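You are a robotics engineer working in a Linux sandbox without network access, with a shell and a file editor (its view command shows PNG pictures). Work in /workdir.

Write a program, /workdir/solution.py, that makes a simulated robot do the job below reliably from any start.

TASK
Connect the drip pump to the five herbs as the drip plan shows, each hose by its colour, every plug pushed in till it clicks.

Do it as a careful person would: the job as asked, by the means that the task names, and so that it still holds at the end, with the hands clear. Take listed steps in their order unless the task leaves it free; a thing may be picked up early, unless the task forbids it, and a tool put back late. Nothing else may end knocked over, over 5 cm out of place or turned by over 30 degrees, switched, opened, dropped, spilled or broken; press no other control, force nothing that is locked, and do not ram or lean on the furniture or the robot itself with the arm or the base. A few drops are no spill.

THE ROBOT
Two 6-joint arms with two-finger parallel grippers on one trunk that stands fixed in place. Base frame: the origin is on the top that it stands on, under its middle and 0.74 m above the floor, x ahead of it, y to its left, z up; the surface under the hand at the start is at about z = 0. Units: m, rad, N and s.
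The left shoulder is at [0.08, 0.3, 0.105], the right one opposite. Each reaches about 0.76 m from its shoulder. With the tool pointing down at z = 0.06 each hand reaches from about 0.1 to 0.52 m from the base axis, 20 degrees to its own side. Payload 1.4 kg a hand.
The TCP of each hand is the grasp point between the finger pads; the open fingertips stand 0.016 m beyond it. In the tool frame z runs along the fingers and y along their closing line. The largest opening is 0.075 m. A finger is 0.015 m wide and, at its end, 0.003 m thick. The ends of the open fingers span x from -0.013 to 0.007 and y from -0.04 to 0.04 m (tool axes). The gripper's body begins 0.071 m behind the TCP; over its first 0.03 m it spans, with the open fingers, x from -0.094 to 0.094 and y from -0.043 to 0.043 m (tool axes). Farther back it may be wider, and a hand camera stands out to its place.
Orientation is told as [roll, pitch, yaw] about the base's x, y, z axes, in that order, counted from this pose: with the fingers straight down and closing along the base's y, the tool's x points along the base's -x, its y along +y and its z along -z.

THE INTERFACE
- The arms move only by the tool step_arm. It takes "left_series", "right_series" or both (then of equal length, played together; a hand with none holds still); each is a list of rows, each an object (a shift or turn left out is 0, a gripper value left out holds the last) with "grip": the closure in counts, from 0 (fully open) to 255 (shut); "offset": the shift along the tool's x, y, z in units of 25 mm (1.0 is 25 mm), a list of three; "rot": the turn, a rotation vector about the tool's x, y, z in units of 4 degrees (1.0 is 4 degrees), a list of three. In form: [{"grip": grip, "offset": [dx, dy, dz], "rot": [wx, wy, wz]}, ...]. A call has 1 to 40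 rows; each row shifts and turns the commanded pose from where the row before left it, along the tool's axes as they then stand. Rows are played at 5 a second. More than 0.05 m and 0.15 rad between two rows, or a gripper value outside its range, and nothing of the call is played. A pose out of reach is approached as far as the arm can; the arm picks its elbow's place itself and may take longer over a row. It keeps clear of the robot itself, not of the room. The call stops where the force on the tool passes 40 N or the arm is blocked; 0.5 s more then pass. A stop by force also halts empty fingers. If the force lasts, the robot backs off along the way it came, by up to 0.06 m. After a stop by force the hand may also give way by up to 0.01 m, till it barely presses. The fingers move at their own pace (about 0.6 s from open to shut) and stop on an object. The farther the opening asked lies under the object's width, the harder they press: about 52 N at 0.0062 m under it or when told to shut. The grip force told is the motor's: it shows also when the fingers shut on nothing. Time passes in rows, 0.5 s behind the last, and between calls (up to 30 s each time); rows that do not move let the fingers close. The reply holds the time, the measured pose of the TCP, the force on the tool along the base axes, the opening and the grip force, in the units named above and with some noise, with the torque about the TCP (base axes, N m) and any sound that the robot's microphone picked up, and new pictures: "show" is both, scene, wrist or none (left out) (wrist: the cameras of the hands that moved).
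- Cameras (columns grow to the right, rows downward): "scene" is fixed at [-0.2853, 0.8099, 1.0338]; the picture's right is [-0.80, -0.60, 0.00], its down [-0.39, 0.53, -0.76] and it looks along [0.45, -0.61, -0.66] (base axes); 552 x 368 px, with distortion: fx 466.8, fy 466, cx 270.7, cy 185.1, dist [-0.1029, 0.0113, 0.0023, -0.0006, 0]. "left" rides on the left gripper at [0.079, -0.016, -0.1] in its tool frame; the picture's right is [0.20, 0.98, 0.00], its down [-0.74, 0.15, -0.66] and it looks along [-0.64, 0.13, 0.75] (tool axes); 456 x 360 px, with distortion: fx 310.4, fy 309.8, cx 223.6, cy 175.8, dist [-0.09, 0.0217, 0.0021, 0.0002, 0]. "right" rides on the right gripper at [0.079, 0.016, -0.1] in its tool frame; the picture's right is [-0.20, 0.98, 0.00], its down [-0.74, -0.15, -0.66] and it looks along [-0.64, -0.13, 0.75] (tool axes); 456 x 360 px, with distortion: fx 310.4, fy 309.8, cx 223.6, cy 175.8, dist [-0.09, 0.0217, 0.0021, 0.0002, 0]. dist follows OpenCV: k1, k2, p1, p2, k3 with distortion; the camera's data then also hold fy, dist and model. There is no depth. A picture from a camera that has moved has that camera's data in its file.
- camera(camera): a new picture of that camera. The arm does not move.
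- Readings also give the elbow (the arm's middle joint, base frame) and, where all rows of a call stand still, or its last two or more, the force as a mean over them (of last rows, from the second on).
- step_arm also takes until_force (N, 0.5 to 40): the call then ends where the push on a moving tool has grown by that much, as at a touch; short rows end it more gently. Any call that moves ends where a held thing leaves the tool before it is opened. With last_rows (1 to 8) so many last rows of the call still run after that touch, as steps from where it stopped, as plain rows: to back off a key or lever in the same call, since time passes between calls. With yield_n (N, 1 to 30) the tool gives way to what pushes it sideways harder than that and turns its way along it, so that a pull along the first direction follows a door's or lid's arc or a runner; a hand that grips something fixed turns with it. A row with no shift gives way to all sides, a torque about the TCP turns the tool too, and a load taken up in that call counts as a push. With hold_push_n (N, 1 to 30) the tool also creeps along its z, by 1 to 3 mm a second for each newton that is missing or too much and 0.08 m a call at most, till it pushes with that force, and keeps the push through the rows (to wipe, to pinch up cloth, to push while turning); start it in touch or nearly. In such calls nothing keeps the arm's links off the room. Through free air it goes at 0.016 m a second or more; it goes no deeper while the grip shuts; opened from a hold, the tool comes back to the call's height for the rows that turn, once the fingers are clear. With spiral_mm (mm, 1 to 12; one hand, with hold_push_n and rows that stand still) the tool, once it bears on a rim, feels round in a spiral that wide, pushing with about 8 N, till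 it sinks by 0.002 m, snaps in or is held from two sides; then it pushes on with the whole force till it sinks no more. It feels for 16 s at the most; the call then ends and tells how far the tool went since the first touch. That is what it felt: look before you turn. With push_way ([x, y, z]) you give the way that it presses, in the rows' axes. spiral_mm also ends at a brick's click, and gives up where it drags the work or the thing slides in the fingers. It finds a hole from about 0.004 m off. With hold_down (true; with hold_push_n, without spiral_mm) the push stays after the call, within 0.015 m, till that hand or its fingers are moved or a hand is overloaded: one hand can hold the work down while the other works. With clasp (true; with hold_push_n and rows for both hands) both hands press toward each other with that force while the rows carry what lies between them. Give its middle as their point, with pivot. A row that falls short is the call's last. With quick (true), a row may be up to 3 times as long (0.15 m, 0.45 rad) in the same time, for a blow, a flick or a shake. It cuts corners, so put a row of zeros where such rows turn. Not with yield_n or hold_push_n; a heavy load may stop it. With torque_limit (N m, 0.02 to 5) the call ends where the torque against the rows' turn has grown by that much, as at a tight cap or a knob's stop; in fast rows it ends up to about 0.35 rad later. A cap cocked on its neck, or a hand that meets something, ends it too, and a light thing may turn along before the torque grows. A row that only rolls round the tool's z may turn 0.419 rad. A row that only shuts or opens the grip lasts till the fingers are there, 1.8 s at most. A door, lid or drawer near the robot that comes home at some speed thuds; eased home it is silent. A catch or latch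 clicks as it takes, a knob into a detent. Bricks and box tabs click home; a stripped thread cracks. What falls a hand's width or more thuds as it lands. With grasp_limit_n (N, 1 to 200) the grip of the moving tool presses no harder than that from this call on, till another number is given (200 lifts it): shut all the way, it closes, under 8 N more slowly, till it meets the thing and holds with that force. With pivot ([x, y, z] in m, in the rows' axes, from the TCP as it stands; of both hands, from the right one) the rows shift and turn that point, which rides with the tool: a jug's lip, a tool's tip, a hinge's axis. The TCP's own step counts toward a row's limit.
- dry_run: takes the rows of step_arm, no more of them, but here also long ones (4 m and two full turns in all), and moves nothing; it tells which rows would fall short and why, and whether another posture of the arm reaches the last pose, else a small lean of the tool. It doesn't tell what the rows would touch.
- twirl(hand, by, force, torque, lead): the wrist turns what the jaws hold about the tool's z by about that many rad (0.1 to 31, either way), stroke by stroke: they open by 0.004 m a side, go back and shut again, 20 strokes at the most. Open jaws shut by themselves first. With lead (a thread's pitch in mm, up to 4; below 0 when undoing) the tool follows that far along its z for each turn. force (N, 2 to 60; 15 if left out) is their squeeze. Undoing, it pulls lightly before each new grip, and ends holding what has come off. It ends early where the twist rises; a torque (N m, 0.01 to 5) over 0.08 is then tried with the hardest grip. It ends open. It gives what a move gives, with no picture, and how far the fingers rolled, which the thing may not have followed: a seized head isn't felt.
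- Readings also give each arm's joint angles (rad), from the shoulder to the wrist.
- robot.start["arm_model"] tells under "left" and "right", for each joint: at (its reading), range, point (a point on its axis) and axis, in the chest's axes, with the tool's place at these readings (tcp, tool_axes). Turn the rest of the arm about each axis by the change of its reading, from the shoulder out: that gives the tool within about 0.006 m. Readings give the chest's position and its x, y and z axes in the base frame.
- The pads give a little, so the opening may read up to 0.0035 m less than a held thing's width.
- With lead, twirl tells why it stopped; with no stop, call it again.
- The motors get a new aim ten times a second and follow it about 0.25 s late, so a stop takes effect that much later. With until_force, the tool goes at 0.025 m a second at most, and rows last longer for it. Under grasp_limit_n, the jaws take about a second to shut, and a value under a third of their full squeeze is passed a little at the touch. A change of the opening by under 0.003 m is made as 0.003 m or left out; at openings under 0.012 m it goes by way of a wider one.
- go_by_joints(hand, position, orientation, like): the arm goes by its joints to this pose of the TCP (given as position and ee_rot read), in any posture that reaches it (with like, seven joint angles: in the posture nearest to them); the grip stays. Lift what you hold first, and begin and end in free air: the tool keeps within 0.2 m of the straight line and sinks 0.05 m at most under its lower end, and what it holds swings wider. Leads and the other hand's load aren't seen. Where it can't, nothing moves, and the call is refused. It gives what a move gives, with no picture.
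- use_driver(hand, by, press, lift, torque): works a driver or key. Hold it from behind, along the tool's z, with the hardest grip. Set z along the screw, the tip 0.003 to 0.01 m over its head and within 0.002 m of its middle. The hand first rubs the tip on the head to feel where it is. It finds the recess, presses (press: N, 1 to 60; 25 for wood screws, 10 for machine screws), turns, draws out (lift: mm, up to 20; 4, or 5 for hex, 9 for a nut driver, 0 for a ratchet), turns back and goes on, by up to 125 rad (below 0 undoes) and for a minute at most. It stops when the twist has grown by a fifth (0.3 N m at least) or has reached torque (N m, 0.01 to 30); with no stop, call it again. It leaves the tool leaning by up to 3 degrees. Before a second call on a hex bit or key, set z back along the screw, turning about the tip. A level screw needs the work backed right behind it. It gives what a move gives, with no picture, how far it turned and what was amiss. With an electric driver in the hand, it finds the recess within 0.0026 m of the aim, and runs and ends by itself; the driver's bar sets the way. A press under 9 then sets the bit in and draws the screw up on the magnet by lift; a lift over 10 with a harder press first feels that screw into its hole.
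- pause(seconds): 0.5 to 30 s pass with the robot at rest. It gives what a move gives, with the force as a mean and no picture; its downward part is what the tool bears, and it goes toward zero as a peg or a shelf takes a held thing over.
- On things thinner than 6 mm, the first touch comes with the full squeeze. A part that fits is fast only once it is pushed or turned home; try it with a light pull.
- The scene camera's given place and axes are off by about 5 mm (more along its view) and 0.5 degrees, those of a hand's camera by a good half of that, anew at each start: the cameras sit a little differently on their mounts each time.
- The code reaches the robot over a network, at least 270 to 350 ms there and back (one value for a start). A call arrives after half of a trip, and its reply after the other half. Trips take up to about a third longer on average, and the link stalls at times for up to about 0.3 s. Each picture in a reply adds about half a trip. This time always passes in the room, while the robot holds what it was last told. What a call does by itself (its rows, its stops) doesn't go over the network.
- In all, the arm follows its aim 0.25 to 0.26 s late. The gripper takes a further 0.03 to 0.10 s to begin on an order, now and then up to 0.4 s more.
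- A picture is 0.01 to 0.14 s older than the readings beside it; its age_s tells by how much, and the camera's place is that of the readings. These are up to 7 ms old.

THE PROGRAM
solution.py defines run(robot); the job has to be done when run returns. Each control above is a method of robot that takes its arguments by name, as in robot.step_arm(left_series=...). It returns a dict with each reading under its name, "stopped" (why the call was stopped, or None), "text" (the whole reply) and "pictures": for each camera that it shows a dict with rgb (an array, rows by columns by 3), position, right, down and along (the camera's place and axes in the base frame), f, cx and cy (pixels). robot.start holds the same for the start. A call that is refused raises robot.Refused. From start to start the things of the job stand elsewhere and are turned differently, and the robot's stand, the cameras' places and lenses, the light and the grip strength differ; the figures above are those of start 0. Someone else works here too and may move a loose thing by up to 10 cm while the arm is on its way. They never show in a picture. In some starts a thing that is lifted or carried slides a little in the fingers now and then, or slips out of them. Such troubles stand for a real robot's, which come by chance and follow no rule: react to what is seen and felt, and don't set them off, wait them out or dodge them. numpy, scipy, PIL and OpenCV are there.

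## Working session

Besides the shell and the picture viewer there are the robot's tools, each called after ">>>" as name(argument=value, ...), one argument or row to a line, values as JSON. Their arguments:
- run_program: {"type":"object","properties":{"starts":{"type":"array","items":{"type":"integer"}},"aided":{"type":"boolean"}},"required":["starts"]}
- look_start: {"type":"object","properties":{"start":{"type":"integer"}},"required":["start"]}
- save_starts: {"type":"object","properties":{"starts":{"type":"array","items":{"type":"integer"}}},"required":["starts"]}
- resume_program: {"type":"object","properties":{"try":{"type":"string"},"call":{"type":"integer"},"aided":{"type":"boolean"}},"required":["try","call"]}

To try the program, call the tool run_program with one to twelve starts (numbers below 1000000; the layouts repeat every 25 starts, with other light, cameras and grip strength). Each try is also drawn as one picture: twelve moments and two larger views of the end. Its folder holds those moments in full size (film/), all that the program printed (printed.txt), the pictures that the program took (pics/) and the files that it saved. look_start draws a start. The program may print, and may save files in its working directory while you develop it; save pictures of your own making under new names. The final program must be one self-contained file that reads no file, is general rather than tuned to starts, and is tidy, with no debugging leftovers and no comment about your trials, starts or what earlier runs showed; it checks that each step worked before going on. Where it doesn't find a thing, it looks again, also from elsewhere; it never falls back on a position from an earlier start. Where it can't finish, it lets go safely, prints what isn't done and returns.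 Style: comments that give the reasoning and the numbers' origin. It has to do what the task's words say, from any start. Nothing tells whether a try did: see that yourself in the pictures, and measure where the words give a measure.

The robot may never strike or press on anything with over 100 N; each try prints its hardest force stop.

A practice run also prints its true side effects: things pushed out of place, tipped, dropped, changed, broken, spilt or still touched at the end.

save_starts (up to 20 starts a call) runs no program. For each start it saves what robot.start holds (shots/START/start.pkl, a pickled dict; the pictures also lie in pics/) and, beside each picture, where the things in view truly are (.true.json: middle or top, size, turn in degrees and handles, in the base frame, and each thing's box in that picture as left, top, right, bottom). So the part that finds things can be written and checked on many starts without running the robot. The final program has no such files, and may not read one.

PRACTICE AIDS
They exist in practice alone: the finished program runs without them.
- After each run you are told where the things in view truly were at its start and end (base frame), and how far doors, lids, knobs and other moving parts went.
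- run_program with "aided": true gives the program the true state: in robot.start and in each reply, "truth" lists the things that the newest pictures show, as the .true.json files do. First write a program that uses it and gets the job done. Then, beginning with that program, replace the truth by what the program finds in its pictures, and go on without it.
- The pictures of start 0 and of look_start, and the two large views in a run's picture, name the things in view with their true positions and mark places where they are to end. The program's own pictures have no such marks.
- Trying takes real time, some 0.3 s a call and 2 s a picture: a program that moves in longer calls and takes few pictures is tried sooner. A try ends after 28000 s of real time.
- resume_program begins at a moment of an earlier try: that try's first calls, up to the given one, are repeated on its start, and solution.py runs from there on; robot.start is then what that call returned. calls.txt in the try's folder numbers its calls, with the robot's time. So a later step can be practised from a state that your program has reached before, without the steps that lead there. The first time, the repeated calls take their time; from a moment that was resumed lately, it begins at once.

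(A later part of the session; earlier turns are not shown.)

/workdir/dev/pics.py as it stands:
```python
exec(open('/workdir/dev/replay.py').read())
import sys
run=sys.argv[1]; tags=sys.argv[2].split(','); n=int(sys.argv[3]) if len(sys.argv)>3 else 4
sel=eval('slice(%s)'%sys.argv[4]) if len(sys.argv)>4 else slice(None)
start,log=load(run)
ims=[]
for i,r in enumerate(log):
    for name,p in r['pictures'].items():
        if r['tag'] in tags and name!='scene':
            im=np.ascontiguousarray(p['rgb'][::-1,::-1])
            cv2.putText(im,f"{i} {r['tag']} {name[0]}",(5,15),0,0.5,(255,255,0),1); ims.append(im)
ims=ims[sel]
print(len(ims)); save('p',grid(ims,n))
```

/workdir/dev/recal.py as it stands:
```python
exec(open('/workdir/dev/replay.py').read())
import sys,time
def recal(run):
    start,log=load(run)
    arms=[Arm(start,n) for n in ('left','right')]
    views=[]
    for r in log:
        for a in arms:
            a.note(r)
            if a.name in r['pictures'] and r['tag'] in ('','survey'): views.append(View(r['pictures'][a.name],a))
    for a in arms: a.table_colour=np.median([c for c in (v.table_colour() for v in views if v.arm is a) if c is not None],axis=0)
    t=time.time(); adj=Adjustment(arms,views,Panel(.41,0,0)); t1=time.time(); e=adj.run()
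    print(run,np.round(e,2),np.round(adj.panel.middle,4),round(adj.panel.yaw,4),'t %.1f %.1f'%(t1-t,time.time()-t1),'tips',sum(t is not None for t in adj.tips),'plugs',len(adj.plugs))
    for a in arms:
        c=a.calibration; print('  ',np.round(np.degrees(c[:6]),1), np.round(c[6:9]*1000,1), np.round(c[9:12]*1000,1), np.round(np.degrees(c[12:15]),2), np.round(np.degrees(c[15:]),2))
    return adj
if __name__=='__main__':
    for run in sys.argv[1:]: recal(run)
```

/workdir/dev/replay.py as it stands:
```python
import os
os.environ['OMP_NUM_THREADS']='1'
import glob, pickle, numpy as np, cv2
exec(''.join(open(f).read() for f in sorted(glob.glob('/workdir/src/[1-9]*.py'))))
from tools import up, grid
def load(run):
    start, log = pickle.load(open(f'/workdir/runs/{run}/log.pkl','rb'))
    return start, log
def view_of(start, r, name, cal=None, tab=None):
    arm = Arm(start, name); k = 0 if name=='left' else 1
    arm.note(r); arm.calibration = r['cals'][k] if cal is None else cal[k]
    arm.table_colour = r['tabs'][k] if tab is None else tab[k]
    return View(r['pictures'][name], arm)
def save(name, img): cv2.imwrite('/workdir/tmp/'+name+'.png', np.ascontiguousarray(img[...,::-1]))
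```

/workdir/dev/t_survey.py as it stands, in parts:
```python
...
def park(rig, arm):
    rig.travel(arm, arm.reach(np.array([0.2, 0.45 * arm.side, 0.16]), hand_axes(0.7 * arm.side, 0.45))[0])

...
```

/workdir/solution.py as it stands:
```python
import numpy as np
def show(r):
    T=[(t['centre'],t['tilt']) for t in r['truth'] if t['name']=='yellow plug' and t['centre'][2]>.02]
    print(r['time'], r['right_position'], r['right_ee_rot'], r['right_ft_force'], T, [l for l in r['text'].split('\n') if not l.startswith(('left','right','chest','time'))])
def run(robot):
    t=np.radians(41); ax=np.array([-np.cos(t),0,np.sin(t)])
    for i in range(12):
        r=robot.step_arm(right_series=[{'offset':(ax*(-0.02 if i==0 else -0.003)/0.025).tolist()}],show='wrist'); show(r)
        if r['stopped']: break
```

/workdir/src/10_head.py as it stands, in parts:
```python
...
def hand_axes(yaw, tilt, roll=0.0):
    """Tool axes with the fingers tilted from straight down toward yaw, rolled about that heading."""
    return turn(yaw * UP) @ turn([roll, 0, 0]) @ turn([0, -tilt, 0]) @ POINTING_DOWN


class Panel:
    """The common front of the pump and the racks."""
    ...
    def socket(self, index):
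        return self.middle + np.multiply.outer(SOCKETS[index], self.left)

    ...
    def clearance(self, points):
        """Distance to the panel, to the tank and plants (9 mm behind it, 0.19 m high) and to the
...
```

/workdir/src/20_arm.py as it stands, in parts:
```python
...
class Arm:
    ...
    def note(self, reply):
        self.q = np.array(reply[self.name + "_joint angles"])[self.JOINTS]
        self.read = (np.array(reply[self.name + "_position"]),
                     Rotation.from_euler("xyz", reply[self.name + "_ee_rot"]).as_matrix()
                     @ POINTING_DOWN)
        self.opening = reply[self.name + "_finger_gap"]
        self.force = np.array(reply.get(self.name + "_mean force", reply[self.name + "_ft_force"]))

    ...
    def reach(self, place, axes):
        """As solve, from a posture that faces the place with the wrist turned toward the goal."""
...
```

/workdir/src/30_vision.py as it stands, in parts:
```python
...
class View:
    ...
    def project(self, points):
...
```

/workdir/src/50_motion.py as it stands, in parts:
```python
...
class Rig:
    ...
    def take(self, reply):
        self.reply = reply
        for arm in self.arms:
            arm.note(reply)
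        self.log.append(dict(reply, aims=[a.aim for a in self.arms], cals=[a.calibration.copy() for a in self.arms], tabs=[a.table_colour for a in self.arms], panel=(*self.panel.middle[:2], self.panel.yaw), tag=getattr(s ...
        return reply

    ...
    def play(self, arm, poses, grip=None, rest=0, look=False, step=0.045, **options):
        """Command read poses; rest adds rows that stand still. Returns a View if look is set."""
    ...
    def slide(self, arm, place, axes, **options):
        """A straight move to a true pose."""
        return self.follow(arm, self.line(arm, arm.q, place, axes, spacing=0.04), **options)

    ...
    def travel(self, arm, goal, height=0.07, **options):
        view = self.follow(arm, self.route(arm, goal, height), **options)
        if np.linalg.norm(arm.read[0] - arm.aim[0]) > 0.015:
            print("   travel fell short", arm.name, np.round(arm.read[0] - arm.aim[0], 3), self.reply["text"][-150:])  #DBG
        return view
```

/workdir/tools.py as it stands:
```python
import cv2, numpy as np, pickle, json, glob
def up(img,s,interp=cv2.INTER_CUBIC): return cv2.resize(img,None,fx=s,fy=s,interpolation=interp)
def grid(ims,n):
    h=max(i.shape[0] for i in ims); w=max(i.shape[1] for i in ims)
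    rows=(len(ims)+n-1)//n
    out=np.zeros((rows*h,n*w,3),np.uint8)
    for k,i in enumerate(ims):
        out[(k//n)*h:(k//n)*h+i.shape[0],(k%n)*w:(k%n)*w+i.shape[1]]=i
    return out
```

```bash
cd /workdir
cat > tmp/a.py <<'EOF'
exec(open('dev/recal.py').read().split("if __name__")[0])
start,log=load('008_start0')
print(set(l[:40] for r in log for l in r['text'].split('\n') if not l.startswith(('left','right','chest','time'))))
for run in ['007_start0','007_start3','007_start14']:
    adj=recal(run)
    start,log=load(run)
    T=[t for r in [start]+log for t in r['truth'] if 'plug' in t['name']]
    d=np.array([min([np.array(t['centre'])-p.place-0.0025*p.axis for t in T if t['name'].startswith(p.colour)],key=np.linalg.norm) for p in adj.plugs])
    print(np.round(d.T*1000,1), 'panel true x', adj.panel.middle[0]+np.median(d[:,0]))
EOF
python tmp/a.py
```

```text
{'the right tool went since the first touc', 'the left tool went since the first touch', 'stopped in row 3 (right hand): it sank a'}
007_start0 [0.33 0.29] [ 0.4181 -0.0054  0.05  ] -0.0055 t 6.4 5.5 tips 6 plugs 10
   [-0.3  0.9  0.1  1.9 -2.6  3.8] [2.5 2.5 4.2] [ 1.  -1.9  1. ] [ 0.28 -0.82  0.26] [0.35 1.85 0.85 0.42]
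   [-0.2  0.9 -0.2  2.3  1.   0.1] [-2.5 -2.5  4. ] [ 1.7 -4.   0.4] [-0.36 -0.87 -0.31] [0.34 1.83 0.87 0.46]
[[14.4 16.1 11.1 11.2 14.  12.2  9.7 12.4 13.3 14. ]
 [ 4.4  3.9  5.3  4.5  5.6  4.9  6.1  5.5  0.2  6.2]
 [-0.7 -4.3 -0.9 -1.3 -0.2 -4.2 -0.5 -0.8 -0.3  0.2]] panel true x 0.4309494161564419
007_start3 [0.29 0.27] [ 0.4235 -0.0498  0.05  ] -0.0012 t 6.9 5.2 tips 6 plugs 10
   [-0.3  0.8  0.1  0.7 -1.  -0.4] [1.6 1.7 5.7] [4.1 3.8 3.8] [ 0.06 -0.68  0.01] [0.33 1.71 1.06 0.4 ]
   [-0.2  1.  -0.2  0.7  0.3  4.4] [-1.6 -1.7  6.1] [-0.4 -3.4 -1.1] [-0.35 -0.42 -0.08] [0.48 1.54 0.9  0.54]
[[ 8.3  7.   6.9  7.5  6.7  7.8  6.5  6.8  7.2  7.2]
 [-0.   0.7 -0.  -0.8 -0.5 -1.4 -0.1 -0.5 -0.2  0.4]
 [-4.2 -0.9 -1.4 -0.1 -0.1 -2.7 -1.1 -1.6 -2.7 -3.5]] panel true x 0.43062073721628513
007_start14 [0.34 0.28] [0.4173 0.0025 0.05  ] 0.0044 t 6.2 4.7 tips 5 plugs 9
   [-0.   0.3  0.8  1.6  0.  -1. ] [0.8 0.8 5.2] [ 1.3 -0.4  2.5] [-0.   -0.57 -0.1 ] [0.42 0.58 1.   0.53]
   [ 0.   1.1 -0.2  2.  -1.1 -1. ] [-0.8 -0.7  5.6] [ 1.6 -2.1  4.3] [ 0.12 -0.59 -0.03] [0.33 1.76 0.69 0.27]
[[12.2 12.  12.4 14.5 14.2 12.9 13.8 13.3 15. ]
 [-1.1 -2.8 -1.7 -2.  -0.4 -0.9 -1.7 -1.3  7.6]
 [-0.5 -3.3 -0.4 -0.5 -2.1 -0.3 -0.4 -1.4 -0. ]] panel true x 0.4305739460113076
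```

```bash
cd /workdir && cat > dev/t3.py <<'EOF'
def restore(robot, run, call=-1):
    start, log = pickle.load(open(f'/workdir/runs/{run}/log.pkl', 'rb'))
    class R: pass
    R.start = start
    rig = Rig(R); rig.robot = robot
    for a, c, t in zip(rig.arms, log[call]['cals'], log[call]['tabs']):
        a.calibration, a.table_colour = c, t
        a.note(robot.start); a.aim = a.read
    rig.panel = Panel(*log[call]['panel']); rig.start = start
    return rig
def run(robot):
    rig = restore(robot, '008_start0')
    L, R = rig.arms
    rig.tag = 'side'
    for x, y, z, yaw, tilt in ((0.36, 0.06, 0.09, -75, 30), (0.365, 0.05, 0.09, -90, 5), (0.365, 0.0, 0.10, -90, 0)):
        q, miss = L.reach(np.array([x, y, z]), hand_axes(np.radians(yaw), np.radians(tilt)))
        print(miss, rig.clearance(L, q))
        rig.travel(L, q, grip=OPEN, rest=2, look=True)
    pickle.dump((rig.start, rig.log), open('log.pkl', 'wb'))
EOF
cat src/[1-5]*.py dev/t3.py > solution.py
```

```text
(no output)
```

>>> resume_program(
  try="008_start0",
  call=125,
  aided=true,
)

```text
start 0: the program ran to its end; ended at 285 s after 3 calls; force stops 0; side effects: drip yellow hose b is still touched; picture: runs/013_start0/film.png
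truly, at the start (base frame, m): blue hose middle [0.397, -0.14, 0.004]; blue plug middle [0.401, -0.375, 0.008], turned 39.0 degrees; yellow hose middle [0.17, 0.051, 0.004]; yellow plug middle [0.205, 0.283, 0.008], turned 23.0 degrees; yellow plug middle [0.136, -0.181, 0.008], turned 41.0 degrees; red hose middle [0.372, -0.038, 0.004]; red plug middle [0.364, 0.196, 0.008], turned 111.0 degrees; red plug middle [0.381, -0.272, 0.008], turned 20.0 degrees; white hose middle [0.224, -0.104, 0.004]; white plug middle [0.238, 0.13, 0.008], turned 12.0 degrees; white plug middle [0.211, -0.339, 0.008], turned 6.0 degrees; green hose middle [0.32, -0.032, 0.004]; green plug middle [0.305, 0.202, 0.008], turned 11.0 degrees; green plug middle [0.333, -0.267, 0.008], turned 15.0 degrees
truly, at the end (base frame, m): blue hose middle [0.397, -0.14, 0.004]; blue plug middle [0.393, 0.094, 0.008], turned 2.0 degrees; blue plug middle [0.401, -0.375, 0.008], turned 2.0 degrees; yellow hose middle [0.223, -0.06, 0.017]; yellow plug middle [0.415, 0.039, 0.05], turned -107.0 degrees; yellow plug middle [0.105, -0.249, 0.008], turned 165.0 degrees; red hose middle [0.372, -0.038, 0.004]; red plug middle [0.364, 0.196, 0.008], turned 2.0 degrees; red plug middle [0.381, -0.272, 0.008], turned 2.0 degrees; white hose middle [0.241, -0.147, 0.02]; white plug middle [0.414, -0.04, 0.05], turned -103.0 degrees; white plug middle [0.191, -0.352, 0.008], turned -173.0 degrees; green hose middle [0.283, 0.067, 0.004]; green plug middle [0.31, 0.276, 0.008], turned -30.0 degrees; green plug middle [0.407, -0.1, 0.008], turned -38.0 degrees
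6.00541978756793e-07 (np.float64(0.01320507129661546), np.float64(0.07264359160613942))
1.7226090419342885e-05 (np.float64(0.018630740824919174), np.float64(0.0734508907169307))
3.545606442642519e-05 (np.float64(0.01812034305417687), np.float64(0.08399954758533759))
```

```bash
cd /workdir && cat > tmp/a.py <<'EOF'
exec(open('dev/replay.py').read())
start,log=load('013_start0')
ims=[]
for r in log:
    v=view_of(start,r,'left'); P=Panel(*r['panel'])
    ims.append(v.rgb[::-1,::-1])
for r in log:
    v=view_of(start,r,'left'); P=Panel(*r['panel'])
    c=v.project(P.socket(3)-0.015*P.inward)[0].astype(int)
    im=v.rgb[max(0,c[1]-45):c[1]+45,max(0,c[0]-57):c[0]+57][::-1,::-1]
    ims.append(up(np.clip(255*(im/255.)**0.7,0,255).astype(np.uint8),4))
save('p',grid(ims,3))
EOF
python tmp/a.py
```

```text
(no output)
```

View /workdir/tmp/p.png

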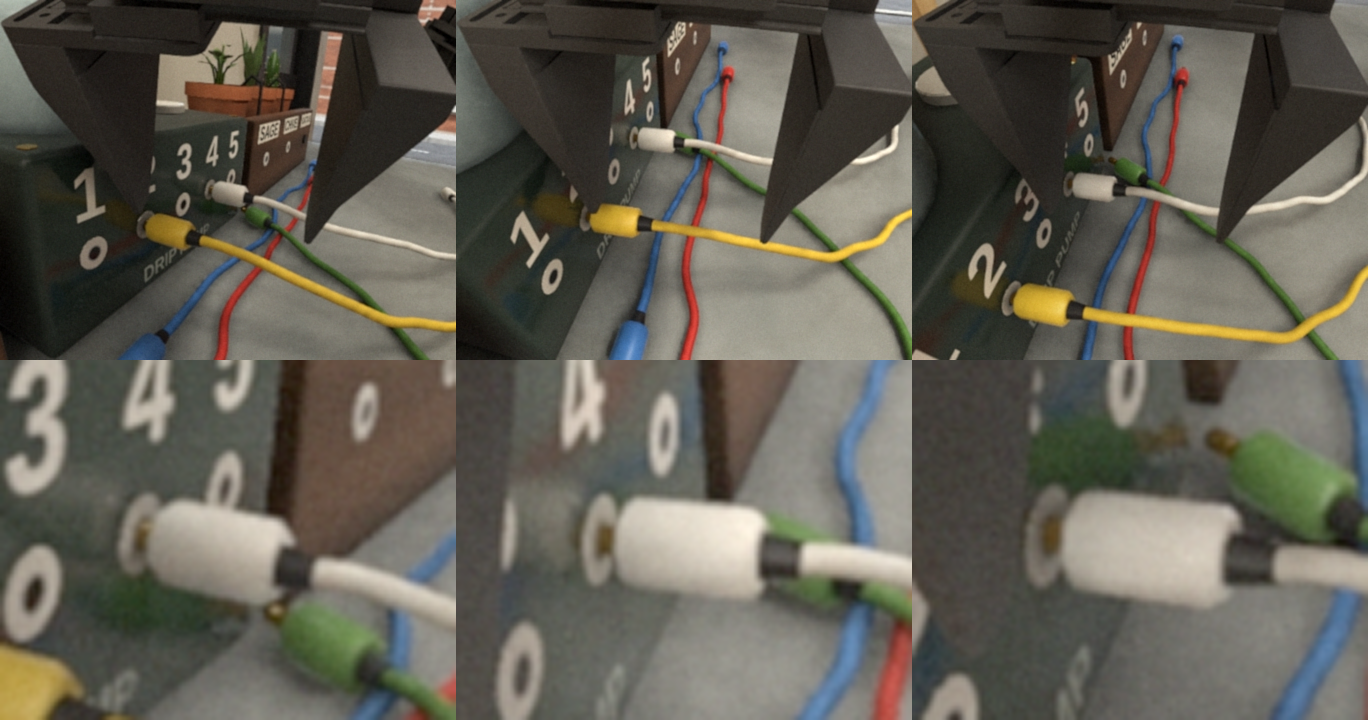

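```bash
cd /workdir && cat > solution.py <<'EOF'
import numpy as np
def show(r):
    T=[(t['centre'],t['tilt']) for t in r['truth'] if t['name']=='yellow plug' and t['centre'][2]>.02]
    H=[t['corners'][0] if t['corners'][0][0]>.3 else t['corners'] for t in r['truth'] if t['name']=='yellow hose']
    print(r['time'], r['right_position'], r['right_ee_rot'], r['right_ft_force'], r['right_ft_torque'], T, H, [l for l in r['text'].split('\n') if not l.startswith(('left','right','chest','time'))])
def run(robot):
    t=np.radians(41); ax=np.array([-np.cos(t),0,np.sin(t)])
    piv=(np.array([0.002,0,0.012])+0.025*ax).tolist()
    for i in range(3):
        r=robot.step_arm(right_series=[{'rot':[0,-0.5,0]}],pivot=piv,show='wrist'); show(r)
    for i in range(12):
        r=robot.step_arm(right_series=[{'offset':(ax*0.002/0.025).tolist(),'rot':[0,-0.2,0]}],pivot=piv,show='wrist'); show(r)
        if r['stopped']: break
EOF
```

```text
(no output)
```

>>> resume_program(
  try="008_start0",
  call=121,
  aided=true,
)

```text
start 0: the program ran to its end; ended at 283 s after 15 calls; force stops 0; side effects: drip yellow hose a is still touched; drip yellow hose b is still touched; picture: runs/014_start0/film.png
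truly, at the start (base frame, m): blue hose middle [0.397, -0.14, 0.004]; blue plug middle [0.401, -0.375, 0.008], turned 39.0 degrees; yellow hose middle [0.17, 0.051, 0.004]; yellow plug middle [0.205, 0.283, 0.008], turned 23.0 degrees; yellow plug middle [0.136, -0.181, 0.008], turned 41.0 degrees; red hose middle [0.372, -0.038, 0.004]; red plug middle [0.364, 0.196, 0.008], turned 111.0 degrees; red plug middle [0.381, -0.272, 0.008], turned 20.0 degrees; white hose middle [0.224, -0.104, 0.004]; white plug middle [0.238, 0.13, 0.008], turned 12.0 degrees; white plug middle [0.211, -0.339, 0.008], turned 6.0 degrees; green hose middle [0.32, -0.032, 0.004]; green plug middle [0.305, 0.202, 0.008], turned 11.0 degrees; green plug middle [0.333, -0.267, 0.008], turned 15.0 degrees
truly, at the end (base frame, m): blue hose middle [0.397, -0.14, 0.004]; blue plug middle [0.393, 0.094, 0.008], turned 2.0 degrees; blue plug middle [0.401, -0.375, 0.008], turned 2.0 degrees; yellow hose middle [0.223, -0.06, 0.014]; yellow plug middle [0.415, 0.039, 0.049], turned -27.0 degrees; yellow plug middle [0.105, -0.249, 0.008], turned 165.0 degrees; red hose middle [0.372, -0.038, 0.004]; red plug middle [0.381, -0.272, 0.008], turned 2.0 degrees; white hose middle [0.241, -0.147, 0.02]; white plug middle [0.414, -0.04, 0.05], turned -103.0 degrees; white plug middle [0.191, -0.352, 0.008], turned -173.0 degrees; green hose middle [0.283, 0.067, 0.004]; green plug middle [0.407, -0.1, 0.008], turned -38.0 degrees
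266.0 [0.4005, 0.0468, 0.0682] [0.035, -0.672, 0.014] [-1.2, 3.2, 2.7] [-0.05, -0.04, -0.01] [([0.415, 0.039, 0.051], 88)] [[0.393, 0.038, 0.052]] []
267.2 [0.4, 0.0469, 0.0672] [0.031, -0.705, 0.012] [-1.9, 3.4, 6.6] [-0.06, -0.06, -0.04] [([0.415, 0.039, 0.05], 90)] [[0.393, 0.038, 0.05]] []
268.4 [0.3994, 0.0471, 0.0665] [0.037, -0.737, 0.006] [-0.4, 5.0, 5.7] [-0.03, 0.07, 0.01] [([0.415, 0.039, 0.049], 91)] [[0.393, 0.038, 0.049]] []
269.7 [0.3994, 0.047, 0.0661] [0.035, -0.743, 0.009] [-1.2, 3.5, 6.4] [-0.04, 0.1, 0.01] [([0.415, 0.039, 0.049], 92)] [[0.393, 0.038, 0.049]] []
270.9 [0.3998, 0.0466, 0.0654] [0.026, -0.754, 0.014] [-4.2, 2.6, 9.1] [-0.03, 0.05, -0.12] [([0.415, 0.039, 0.049], 92)] [[0.393, 0.038, 0.048]] []
272.1 [0.3999, 0.0464, 0.0652] [0.028, -0.759, 0.014] [-7.6, 1.0, 9.0] [-0.06, 0.02, -0.11] [([0.415, 0.039, 0.049], 93)] [[0.393, 0.038, 0.048]] []
273.3 [0.4001, 0.0459, 0.0648] [0.023, -0.766, 0.021] [-8.2, 2.7, 12.5] [-0.05, 0.09, -0.18] [([0.415, 0.039, 0.049], 93)] [[0.393, 0.038, 0.048]] []
274.5 [0.4003, 0.0456, 0.0644] [0.023, -0.775, 0.024] [-12.0, -3.4, 10.4] [0.0, -0.02, -0.22] [([0.415, 0.039, 0.049], 94)] [[0.393, 0.038, 0.048]] []
275.7 [0.4002, 0.0453, 0.064] [0.017, -0.782, 0.028] [-9.7, 2.2, 16.2] [-0.16, 0.72, -0.27] [([0.415, 0.039, 0.049], 94)] [[0.393, 0.038, 0.047]] []
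276.9 [0.4003, 0.045, 0.0637] [0.02, -0.789, 0.03] [-12.3, 0.4, 18.7] [-0.13, 0.79, -0.3] [([0.415, 0.039, 0.049], 94)] [[0.393, 0.038, 0.047]] []
278.1 [0.4006, 0.0445, 0.0636] [0.019, -0.794, 0.033] [-14.0, 1.4, 18.0] [-0.15, 0.73, -0.38] [([0.415, 0.039, 0.049], 94)] [[0.393, 0.038, 0.047]] []
279.3 [0.4006, 0.0444, 0.063] [0.016, -0.801, 0.037] [-17.3, -4.2, 19.8] [-0.08, 0.76, -0.37] [([0.415, 0.039, 0.049], 94)] [[0.393, 0.038, 0.047]] []
280.5 [0.4008, 0.0441, 0.0628] [0.014, -0.808, 0.036] [-18.6, -2.5, 22.4] [-0.04, 0.76, -0.38] [([0.415, 0.039, 0.049], 94)] [[0.393, 0.038, 0.047]] []
281.7 [0.4008, 0.0436, 0.0624] [0.021, -0.82, 0.033] [-20.9, -2.0, 25.1] [-0.13, 0.93, -0.59] [([0.415, 0.039, 0.049], 94)] [[0.393, 0.037, 0.047]] []
282.9 [0.4008, 0.0431, 0.061] [0.018, -0.829, 0.036] [-22.2, -2.9, 26.0] [-0.02, 0.92, -0.59] [([0.415, 0.039, 0.049], 94)] [[0.393, 0.037, 0.047]] []
```

```bash
cd /workdir && python - <<'EOF'
s=open('solution.py').read()
s=s[:s.index("    for i in range(3):")]+'''    show(robot.start)
    for i in range(16):
        r=robot.step_arm(right_series=[{'offset':(ax*0.002/0.025).tolist()}],show='wrist'); show(r)
        if r['stopped']: break
'''
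s=s.replace(", T, H, [",", T, [")
open('solution.py','w').write(s)
EOF
```

```text
(no output)
```

>>> resume_program(
  try="008_start0",
  call=119,
  aided=true,
)

```text
start 0: the program ran to its end; ended at 278 s after 16 calls; force stops 0; side effects: drip yellow hose a is still touched; drip yellow hose b is still touched; picture: runs/015_start0/film.png
truly, at the start (base frame, m): blue hose middle [0.397, -0.14, 0.004]; blue plug middle [0.401, -0.375, 0.008], turned 39.0 degrees; yellow hose middle [0.17, 0.051, 0.004]; yellow plug middle [0.205, 0.283, 0.008], turned 23.0 degrees; yellow plug middle [0.136, -0.181, 0.008], turned 41.0 degrees; red hose middle [0.372, -0.038, 0.004]; red plug middle [0.364, 0.196, 0.008], turned 111.0 degrees; red plug middle [0.381, -0.272, 0.008], turned 20.0 degrees; white hose middle [0.224, -0.104, 0.004]; white plug middle [0.238, 0.13, 0.008], turned 12.0 degrees; white plug middle [0.211, -0.339, 0.008], turned 6.0 degrees; green hose middle [0.32, -0.032, 0.004]; green plug middle [0.305, 0.202, 0.008], turned 11.0 degrees; green plug middle [0.333, -0.267, 0.008], turned 15.0 degrees
truly, at the end (base frame, m): blue hose middle [0.397, -0.14, 0.004]; blue plug middle [0.393, 0.094, 0.008], turned 2.0 degrees; blue plug middle [0.401, -0.375, 0.008], turned 2.0 degrees; yellow hose middle [0.222, -0.06, 0.018]; yellow plug middle [0.414, 0.039, 0.051], turned -140.0 degrees; yellow plug middle [0.105, -0.249, 0.008], turned 165.0 degrees; red hose middle [0.372, -0.038, 0.004]; red plug middle [0.381, -0.272, 0.008], turned 2.0 degrees; white hose middle [0.241, -0.147, 0.02]; white plug middle [0.414, -0.04, 0.05], turned -103.0 degrees; white plug middle [0.191, -0.352, 0.008], turned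 -173.0 degrees; green hose middle [0.283, 0.067, 0.004]; green plug middle [0.407, -0.1, 0.008], turned -38.0 degrees
258.1 [0.3876, 0.0493, 0.0664] [0.068, -0.752, -0.044] [1.8, 2.6, 0.8] [0.04, 0.0, 0.0] [([0.406, 0.039, 0.049], 91)] []
259.1 [0.3889, 0.0485, 0.0664] [0.068, -0.752, -0.046] [-1.0, -1.4, -0.8] [0.06, 0.01, -0.04] [([0.406, 0.039, 0.049], 91)] []
260.4 [0.3911, 0.0493, 0.0671] [0.072, -0.754, -0.05] [-3.2, -5.0, -1.0] [0.1, 0.02, 0.0] [([0.407, 0.04, 0.05], 91)] []
261.6 [0.392, 0.0493, 0.0674] [0.065, -0.75, -0.046] [-4.4, -5.6, -2.8] [0.07, -0.07, -0.05] [([0.408, 0.041, 0.05], 91)] []
262.9 [0.3926, 0.0488, 0.0671] [0.058, -0.748, -0.044] [-5.9, -5.2, -1.5] [0.05, -0.03, -0.08] [([0.408, 0.04, 0.05], 90)] []
264.1 [0.3937, 0.0484, 0.067] [0.053, -0.745, -0.038] [-6.4, -6.3, -1.4] [0.05, -0.1, -0.07] [([0.409, 0.04, 0.05], 90)] []
265.3 [0.3942, 0.0483, 0.0672] [0.049, -0.74, -0.034] [-7.2, -4.5, -0.9] [0.04, -0.11, -0.11] [([0.409, 0.04, 0.05], 90)] []
266.5 [0.3949, 0.048, 0.067] [0.047, -0.738, -0.03] [-7.8, -6.1, 2.3] [0.04, -0.14, -0.06] [([0.41, 0.04, 0.05], 90)] []
267.7 [0.3955, 0.0477, 0.0671] [0.045, -0.731, -0.026] [-9.4, -5.7, 1.4] [0.04, -0.13, -0.1] [([0.41, 0.04, 0.05], 89)] []
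268.9 [0.3964, 0.0475, 0.0672] [0.045, -0.728, -0.022] [-9.5, -5.1, 3.1] [0.02, -0.17, -0.09] [([0.411, 0.04, 0.05], 89)] []
270.1 [0.3974, 0.0474, 0.0672] [0.042, -0.726, -0.021] [-7.8, -4.1, 3.9] [-0.1, -0.09, -0.04] [([0.412, 0.04, 0.05], 89)] []
271.2 [0.3986, 0.0472, 0.0671] [0.042, -0.724, -0.019] [-10.5, -5.0, 3.6] [0.02, -0.18, -0.08] [([0.413, 0.04, 0.05], 89)] []
272.4 [0.3991, 0.0469, 0.067] [0.038, -0.721, -0.014] [-12.2, -5.7, 4.2] [0.03, -0.23, -0.07] [([0.413, 0.04, 0.05], 89)] []
273.6 [0.4, 0.0465, 0.0671] [0.033, -0.714, -0.007] [-13.3, -4.8, 5.9] [0.0, -0.25, -0.09] [([0.414, 0.039, 0.051], 88)] []
274.8 [0.4004, 0.0463, 0.067] [0.03, -0.711, -0.004] [-14.8, -5.1, 7.5] [0.03, -0.26, -0.12] [([0.414, 0.039, 0.051], 88)] []
276.0 [0.4009, 0.0461, 0.0668] [0.03, -0.707, -0.002] [-15.6, -5.8, 7.7] [0.0, -0.28, -0.13] [([0.414, 0.039, 0.051], 88)] []
277.2 [0.4016, 0.0455, 0.0672] [0.026, -0.698, 0.003] [-15.8, -5.2, 9.0] [0.01, -0.35, -0.13] [([0.414, 0.039, 0.051], 87)] []
```

```bash
cd /workdir && python - <<'EOF'
s=open('solution.py').read()
s=s[:s.index("    show(robot.start)")]+'''    show(robot.start)
    from scipy.spatial.transform import Rotation as R
    def axes(r): return R.from_euler('xyz',r['right_ee_rot']).as_matrix()@np.diag([-1.,1,-1])
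    A0=axes(robot.start); A=A0.copy(); r=robot.start
    for i in range(22):
        tw=0.8*R.from_matrix(A0@axes(r).T).as_rotvec()
        f=np.array(r['right_ft_force'])
        d=np.array([0.003,0.0002*f[1],0.0002*f[2]])
        r=robot.step_arm(right_series=[{'offset':(A.T@d/0.025).tolist(),'rot':(A.T@tw/np.radians(4)).tolist()}],show='wrist'); show(r)
        A=R.from_rotvec(tw).as_matrix()@A
        if r['stopped']: break
'''
open('solution.py','w').write(s)
EOF
```

```text
(no output)
```

>>> resume_program(
  try="008_start0",
  call=119,
  aided=true,
)

```text
start 0: the program ran to its end; ended at 285 s after 22 calls; force stops 0; side effects: drip yellow hose a is still touched; drip yellow hose b is still touched; picture: runs/016_start0/film.png
truly, at the start (base frame, m): blue hose middle [0.397, -0.14, 0.004]; blue plug middle [0.401, -0.375, 0.008], turned 39.0 degrees; yellow hose middle [0.17, 0.051, 0.004]; yellow plug middle [0.205, 0.283, 0.008], turned 23.0 degrees; yellow plug middle [0.136, -0.181, 0.008], turned 41.0 degrees; red hose middle [0.372, -0.038, 0.004]; red plug middle [0.364, 0.196, 0.008], turned 111.0 degrees; red plug middle [0.381, -0.272, 0.008], turned 20.0 degrees; white hose middle [0.224, -0.104, 0.004]; white plug middle [0.238, 0.13, 0.008], turned 12.0 degrees; white plug middle [0.211, -0.339, 0.008], turned 6.0 degrees; green hose middle [0.32, -0.032, 0.004]; green plug middle [0.305, 0.202, 0.008], turned 11.0 degrees; green plug middle [0.333, -0.267, 0.008], turned 15.0 degrees
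truly, at the end (base frame, m): blue hose middle [0.397, -0.14, 0.004]; blue plug middle [0.393, 0.094, 0.008], turned 2.0 degrees; blue plug middle [0.401, -0.375, 0.008], turned 2.0 degrees; yellow hose middle [0.227, -0.06, 0.017]; yellow plug middle [0.419, 0.04, 0.05], turned -135.0 degrees; yellow plug middle [0.105, -0.248, 0.008], turned -17.0 degrees; red hose middle [0.372, -0.038, 0.004]; red plug middle [0.381, -0.272, 0.008], turned 2.0 degrees; white hose middle [0.241, -0.147, 0.02]; white plug middle [0.414, -0.04, 0.05], turned -103.0 degrees; white plug middle [0.191, -0.352, 0.008], turned -173.0 degrees; green hose middle [0.283, 0.067, 0.004]; green plug middle [0.407, -0.1, 0.008], turned -38.0 degrees
0.3934, 0.0482, 0.0669] [0.063, -0.749, -0.044] [-5.6, -5.2, -2.2] [0.04, -0.12, -0.08] [([0.409, 0.04, 0.05], 90)] []
262.9 [0.3942, 0.0479, 0.0668] [0.061, -0.745, -0.039] [-8.2, -4.7, 1.3] [0.03, -0.1, -0.09] [([0.409, 0.04, 0.05], 90)] []
264.1 [0.3959, 0.0471, 0.0669] [0.061, -0.742, -0.033] [-8.0, -2.9, 2.4] [-0.02, -0.18, -0.06] [([0.41, 0.04, 0.05], 90)] []
265.3 [0.3982, 0.0468, 0.0668] [0.07, -0.743, -0.039] [-4.7, 4.5, 6.4] [-0.11, -0.15, -0.07] [([0.413, 0.04, 0.05], 90)] []
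266.5 [0.3984, 0.0467, 0.0666] [0.068, -0.744, -0.038] [-7.3, -1.2, 6.1] [-0.01, -0.12, -0.01] [([0.413, 0.04, 0.05], 90)] []
267.7 [0.3992, 0.0464, 0.0669] [0.058, -0.74, -0.028] [-12.2, -4.7, 2.5] [0.01, -0.18, -0.08] [([0.413, 0.04, 0.05], 90)] []
268.9 [0.3996, 0.046, 0.0672] [0.068, -0.74, -0.035] [-7.9, 3.8, 8.9] [-0.06, -0.11, 0.0] [([0.414, 0.04, 0.05], 90)] []
270.1 [0.4, 0.0463, 0.0673] [0.061, -0.735, -0.03] [-11.7, -3.1, 5.3] [0.08, -0.11, 0.03] [([0.414, 0.04, 0.05], 89)] []
271.2 [0.4008, 0.0455, 0.0673] [0.061, -0.736, -0.033] [-9.8, 4.8, 9.3] [-0.08, -0.06, -0.01] [([0.414, 0.039, 0.05], 90)] []
272.4 [0.401, 0.0456, 0.0672] [0.061, -0.736, -0.031] [-14.8, -4.6, 5.8] [-0.02, 0.0, 0.01] [([0.414, 0.039, 0.05], 90)] []
273.6 [0.4015, 0.0454, 0.0671] [0.061, -0.74, -0.035] [-10.7, 3.1, 10.7] [-0.05, -0.04, 0.02] [([0.414, 0.04, 0.05], 90)] []
274.8 [0.4019, 0.0452, 0.0671] [0.06, -0.742, -0.03] [-11.8, 3.6, 9.3] [-0.08, -0.02, 0.01] [([0.415, 0.039, 0.05], 90)] []
276.0 [0.4027, 0.0448, 0.0677] [0.059, -0.742, -0.032] [-15.0, 3.4, 7.6] [-0.04, -0.12, -0.07] [([0.415, 0.039, 0.05], 90)] []
277.2 [0.4033, 0.045, 0.0673] [0.056, -0.738, -0.03] [-20.6, -5.9, 5.5] [0.01, -0.15, -0.03] [([0.415, 0.039, 0.05], 90)] []
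278.4 [0.4038, 0.0446, 0.0673] [0.052, -0.736, -0.028] [-18.6, 0.2, 7.7] [-0.02, -0.11, -0.09] [([0.415, 0.039, 0.05], 90)] []
279.6 [0.4054, 0.0445, 0.0671] [0.058, -0.74, -0.035] [-14.6, 3.4, 8.1] [-0.07, 0.08, -0.01] [([0.417, 0.04, 0.05], 90)] []
280.8 [0.4082, 0.0444, 0.0678] [0.07, -0.748, -0.046] [-16.3, 5.5, 10.9] [-0.19, 0.0, -0.18] [([0.419, 0.04, 0.05], 90)] ['heard: snap']
282.0 [0.4087, 0.0444, 0.0679] [0.068, -0.742, -0.044] [-24.5, -5.7, 3.9] [0.0, -0.22, -0.29] [([0.419, 0.04, 0.05], 90)] []
283.2 [0.4091, 0.044, 0.0675] [0.066, -0.742, -0.044] [-25.3, -3.4, 8.7] [-0.13, -0.18, -0.33] [([0.419, 0.04, 0.05], 90)] []
284.5 [0.4094, 0.0436, 0.0676] [0.066, -0.74, -0.044] [-25.6, -1.9, 8.8] [-0.1, -0.23, -0.39] [([0.419, 0.04, 0.05], 90)] []
```

View /workdir/runs/008_start0/film.png

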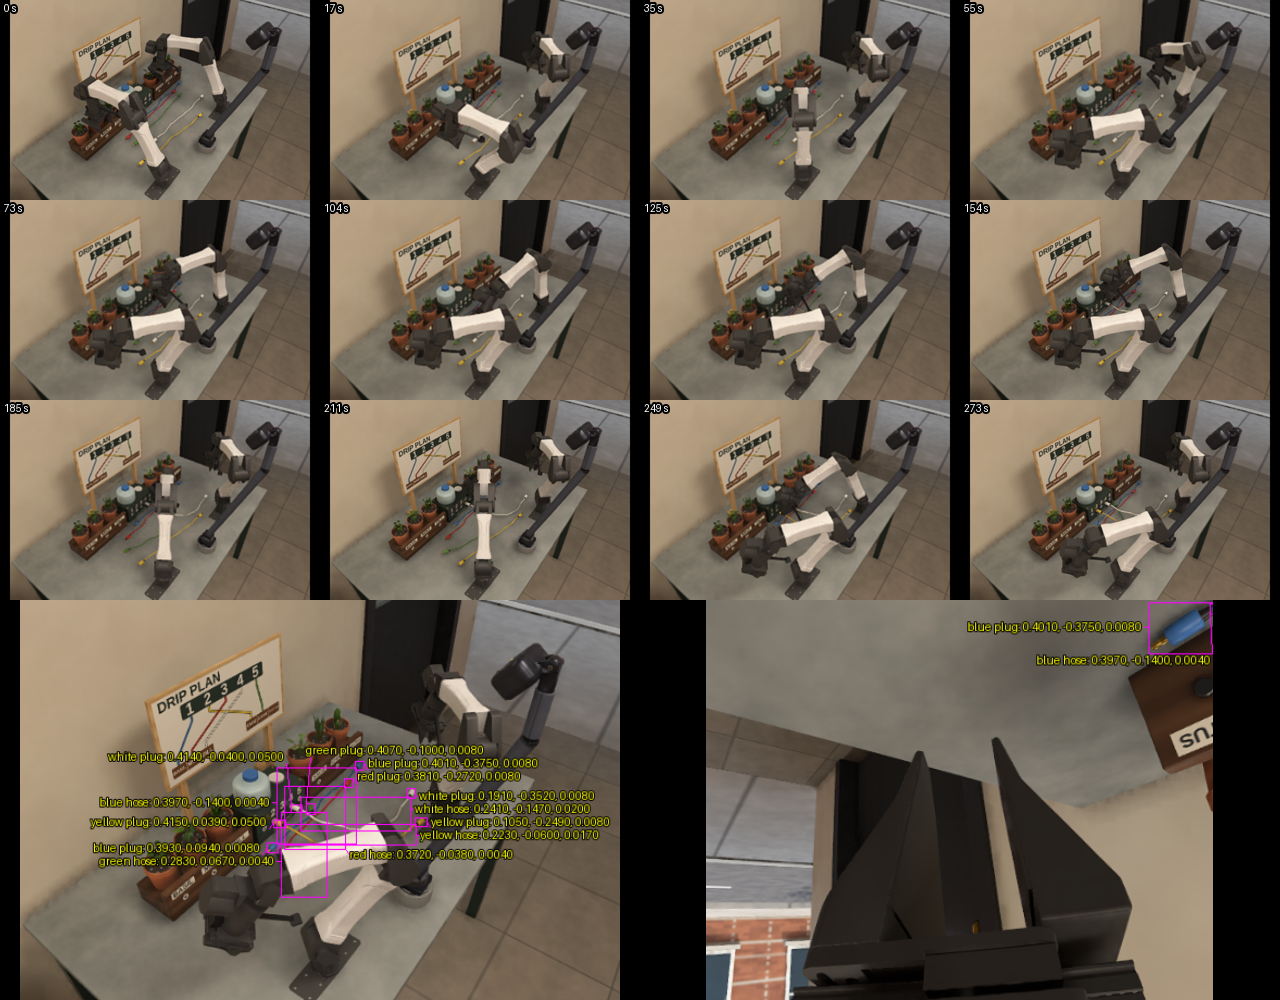

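```bash
cd /workdir
cat > dev/t4.py <<'EOF'
def run(robot):
    rig = Rig(robot)
    L, R = rig.arms
    for arm in rig.arms:
        rig.slide(arm, np.array([0.27, 0.28 * arm.side, 0.16]), hand_axes(0, np.radians(12)))
    park(rig, R)
    rng = np.random.default_rng(1)
    for x, y, yaw in ((0.3, -0.26, -87), (0.36, 0.3, 0), (0.36, -0.04, 0), (0.22, 0.0, -90)):
        place, axes = np.array([x, y, 0.1]), hand_axes(np.radians(yaw), TILT)
        rig.tag = 'travel'
        rig.travel(L, L.reach(place, axes)[0])
        for step in ([0, 0, 0], [0, 0, -0.03], [0.002, 0, 0], [0, 0.002, 0], [0, 0, 0.012], [0.01, 0, 0]):
            place = place + step
            rig.tag = 'step'
            rig.slide(L, place, axes)
            for k in range(4):
                rig.tag = 'wait'
                if k < 2: rig.play(L, [], rest=1)
                else: rig.take(robot.pause(seconds=2))
    pickle.dump((robot.start, rig.log), open('log.pkl', 'wb'))
EOF
cat src/[1-5]*.py dev/t_survey.py dev/t4.py > solution.py
```

```text
(no output)
```

>>> run_program(
  starts=[0],
)

```text
start 0: the program ran to its end; ended at 235 s after 127 calls; force stops 0; side effects: none; picture: runs/017_start0/film.png
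truly, at the start (base frame, m): blue hose middle [0.397, -0.14, 0.004]; blue plug middle [0.401, -0.375, 0.008], turned 39.0 degrees; yellow hose middle [0.17, 0.051, 0.004]; yellow plug middle [0.205, 0.283, 0.008], turned 23.0 degrees; yellow plug middle [0.136, -0.181, 0.008], turned 41.0 degrees; red hose middle [0.372, -0.038, 0.004]; red plug middle [0.364, 0.196, 0.008], turned 111.0 degrees; red plug middle [0.381, -0.272, 0.008], turned 20.0 degrees; white hose middle [0.224, -0.104, 0.004]; white plug middle [0.238, 0.13, 0.008], turned 12.0 degrees; white plug middle [0.211, -0.339, 0.008], turned 6.0 degrees; green hose middle [0.32, -0.032, 0.004]; green plug middle [0.305, 0.202, 0.008], turned 11.0 degrees; green plug middle [0.333, -0.267, 0.008], turned 15.0 degrees
truly, at the end (base frame, m): blue hose middle [0.397, -0.14, 0.004]; blue plug middle [0.393, 0.094, 0.008], turned 40.0 degrees; blue plug middle [0.401, -0.375, 0.008], turned 39.0 degrees; yellow hose middle [0.17, 0.051, 0.004]; yellow plug middle [0.205, 0.283, 0.008], turned 23.0 degrees; yellow plug middle [0.136, -0.181, 0.008], turned 41.0 degrees; red hose middle [0.372, -0.038, 0.004]; red plug middle [0.364, 0.196, 0.008], turned 111.0 degrees; red plug middle [0.381, -0.272, 0.008], turned 20.0 degrees; white hose middle [0.224, -0.104, 0.004]; white plug middle [0.238, 0.13, 0.008], turned 12.0 degrees; white plug middle [0.211, -0.339, 0.008], turned 6.0 degrees; green hose middle [0.32, -0.032, 0.004]; green plug middle [0.305, 0.202, 0.008], turned 11.0 degrees; green plug middle [0.333, -0.267, 0.008], turned 15.0 degrees
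```

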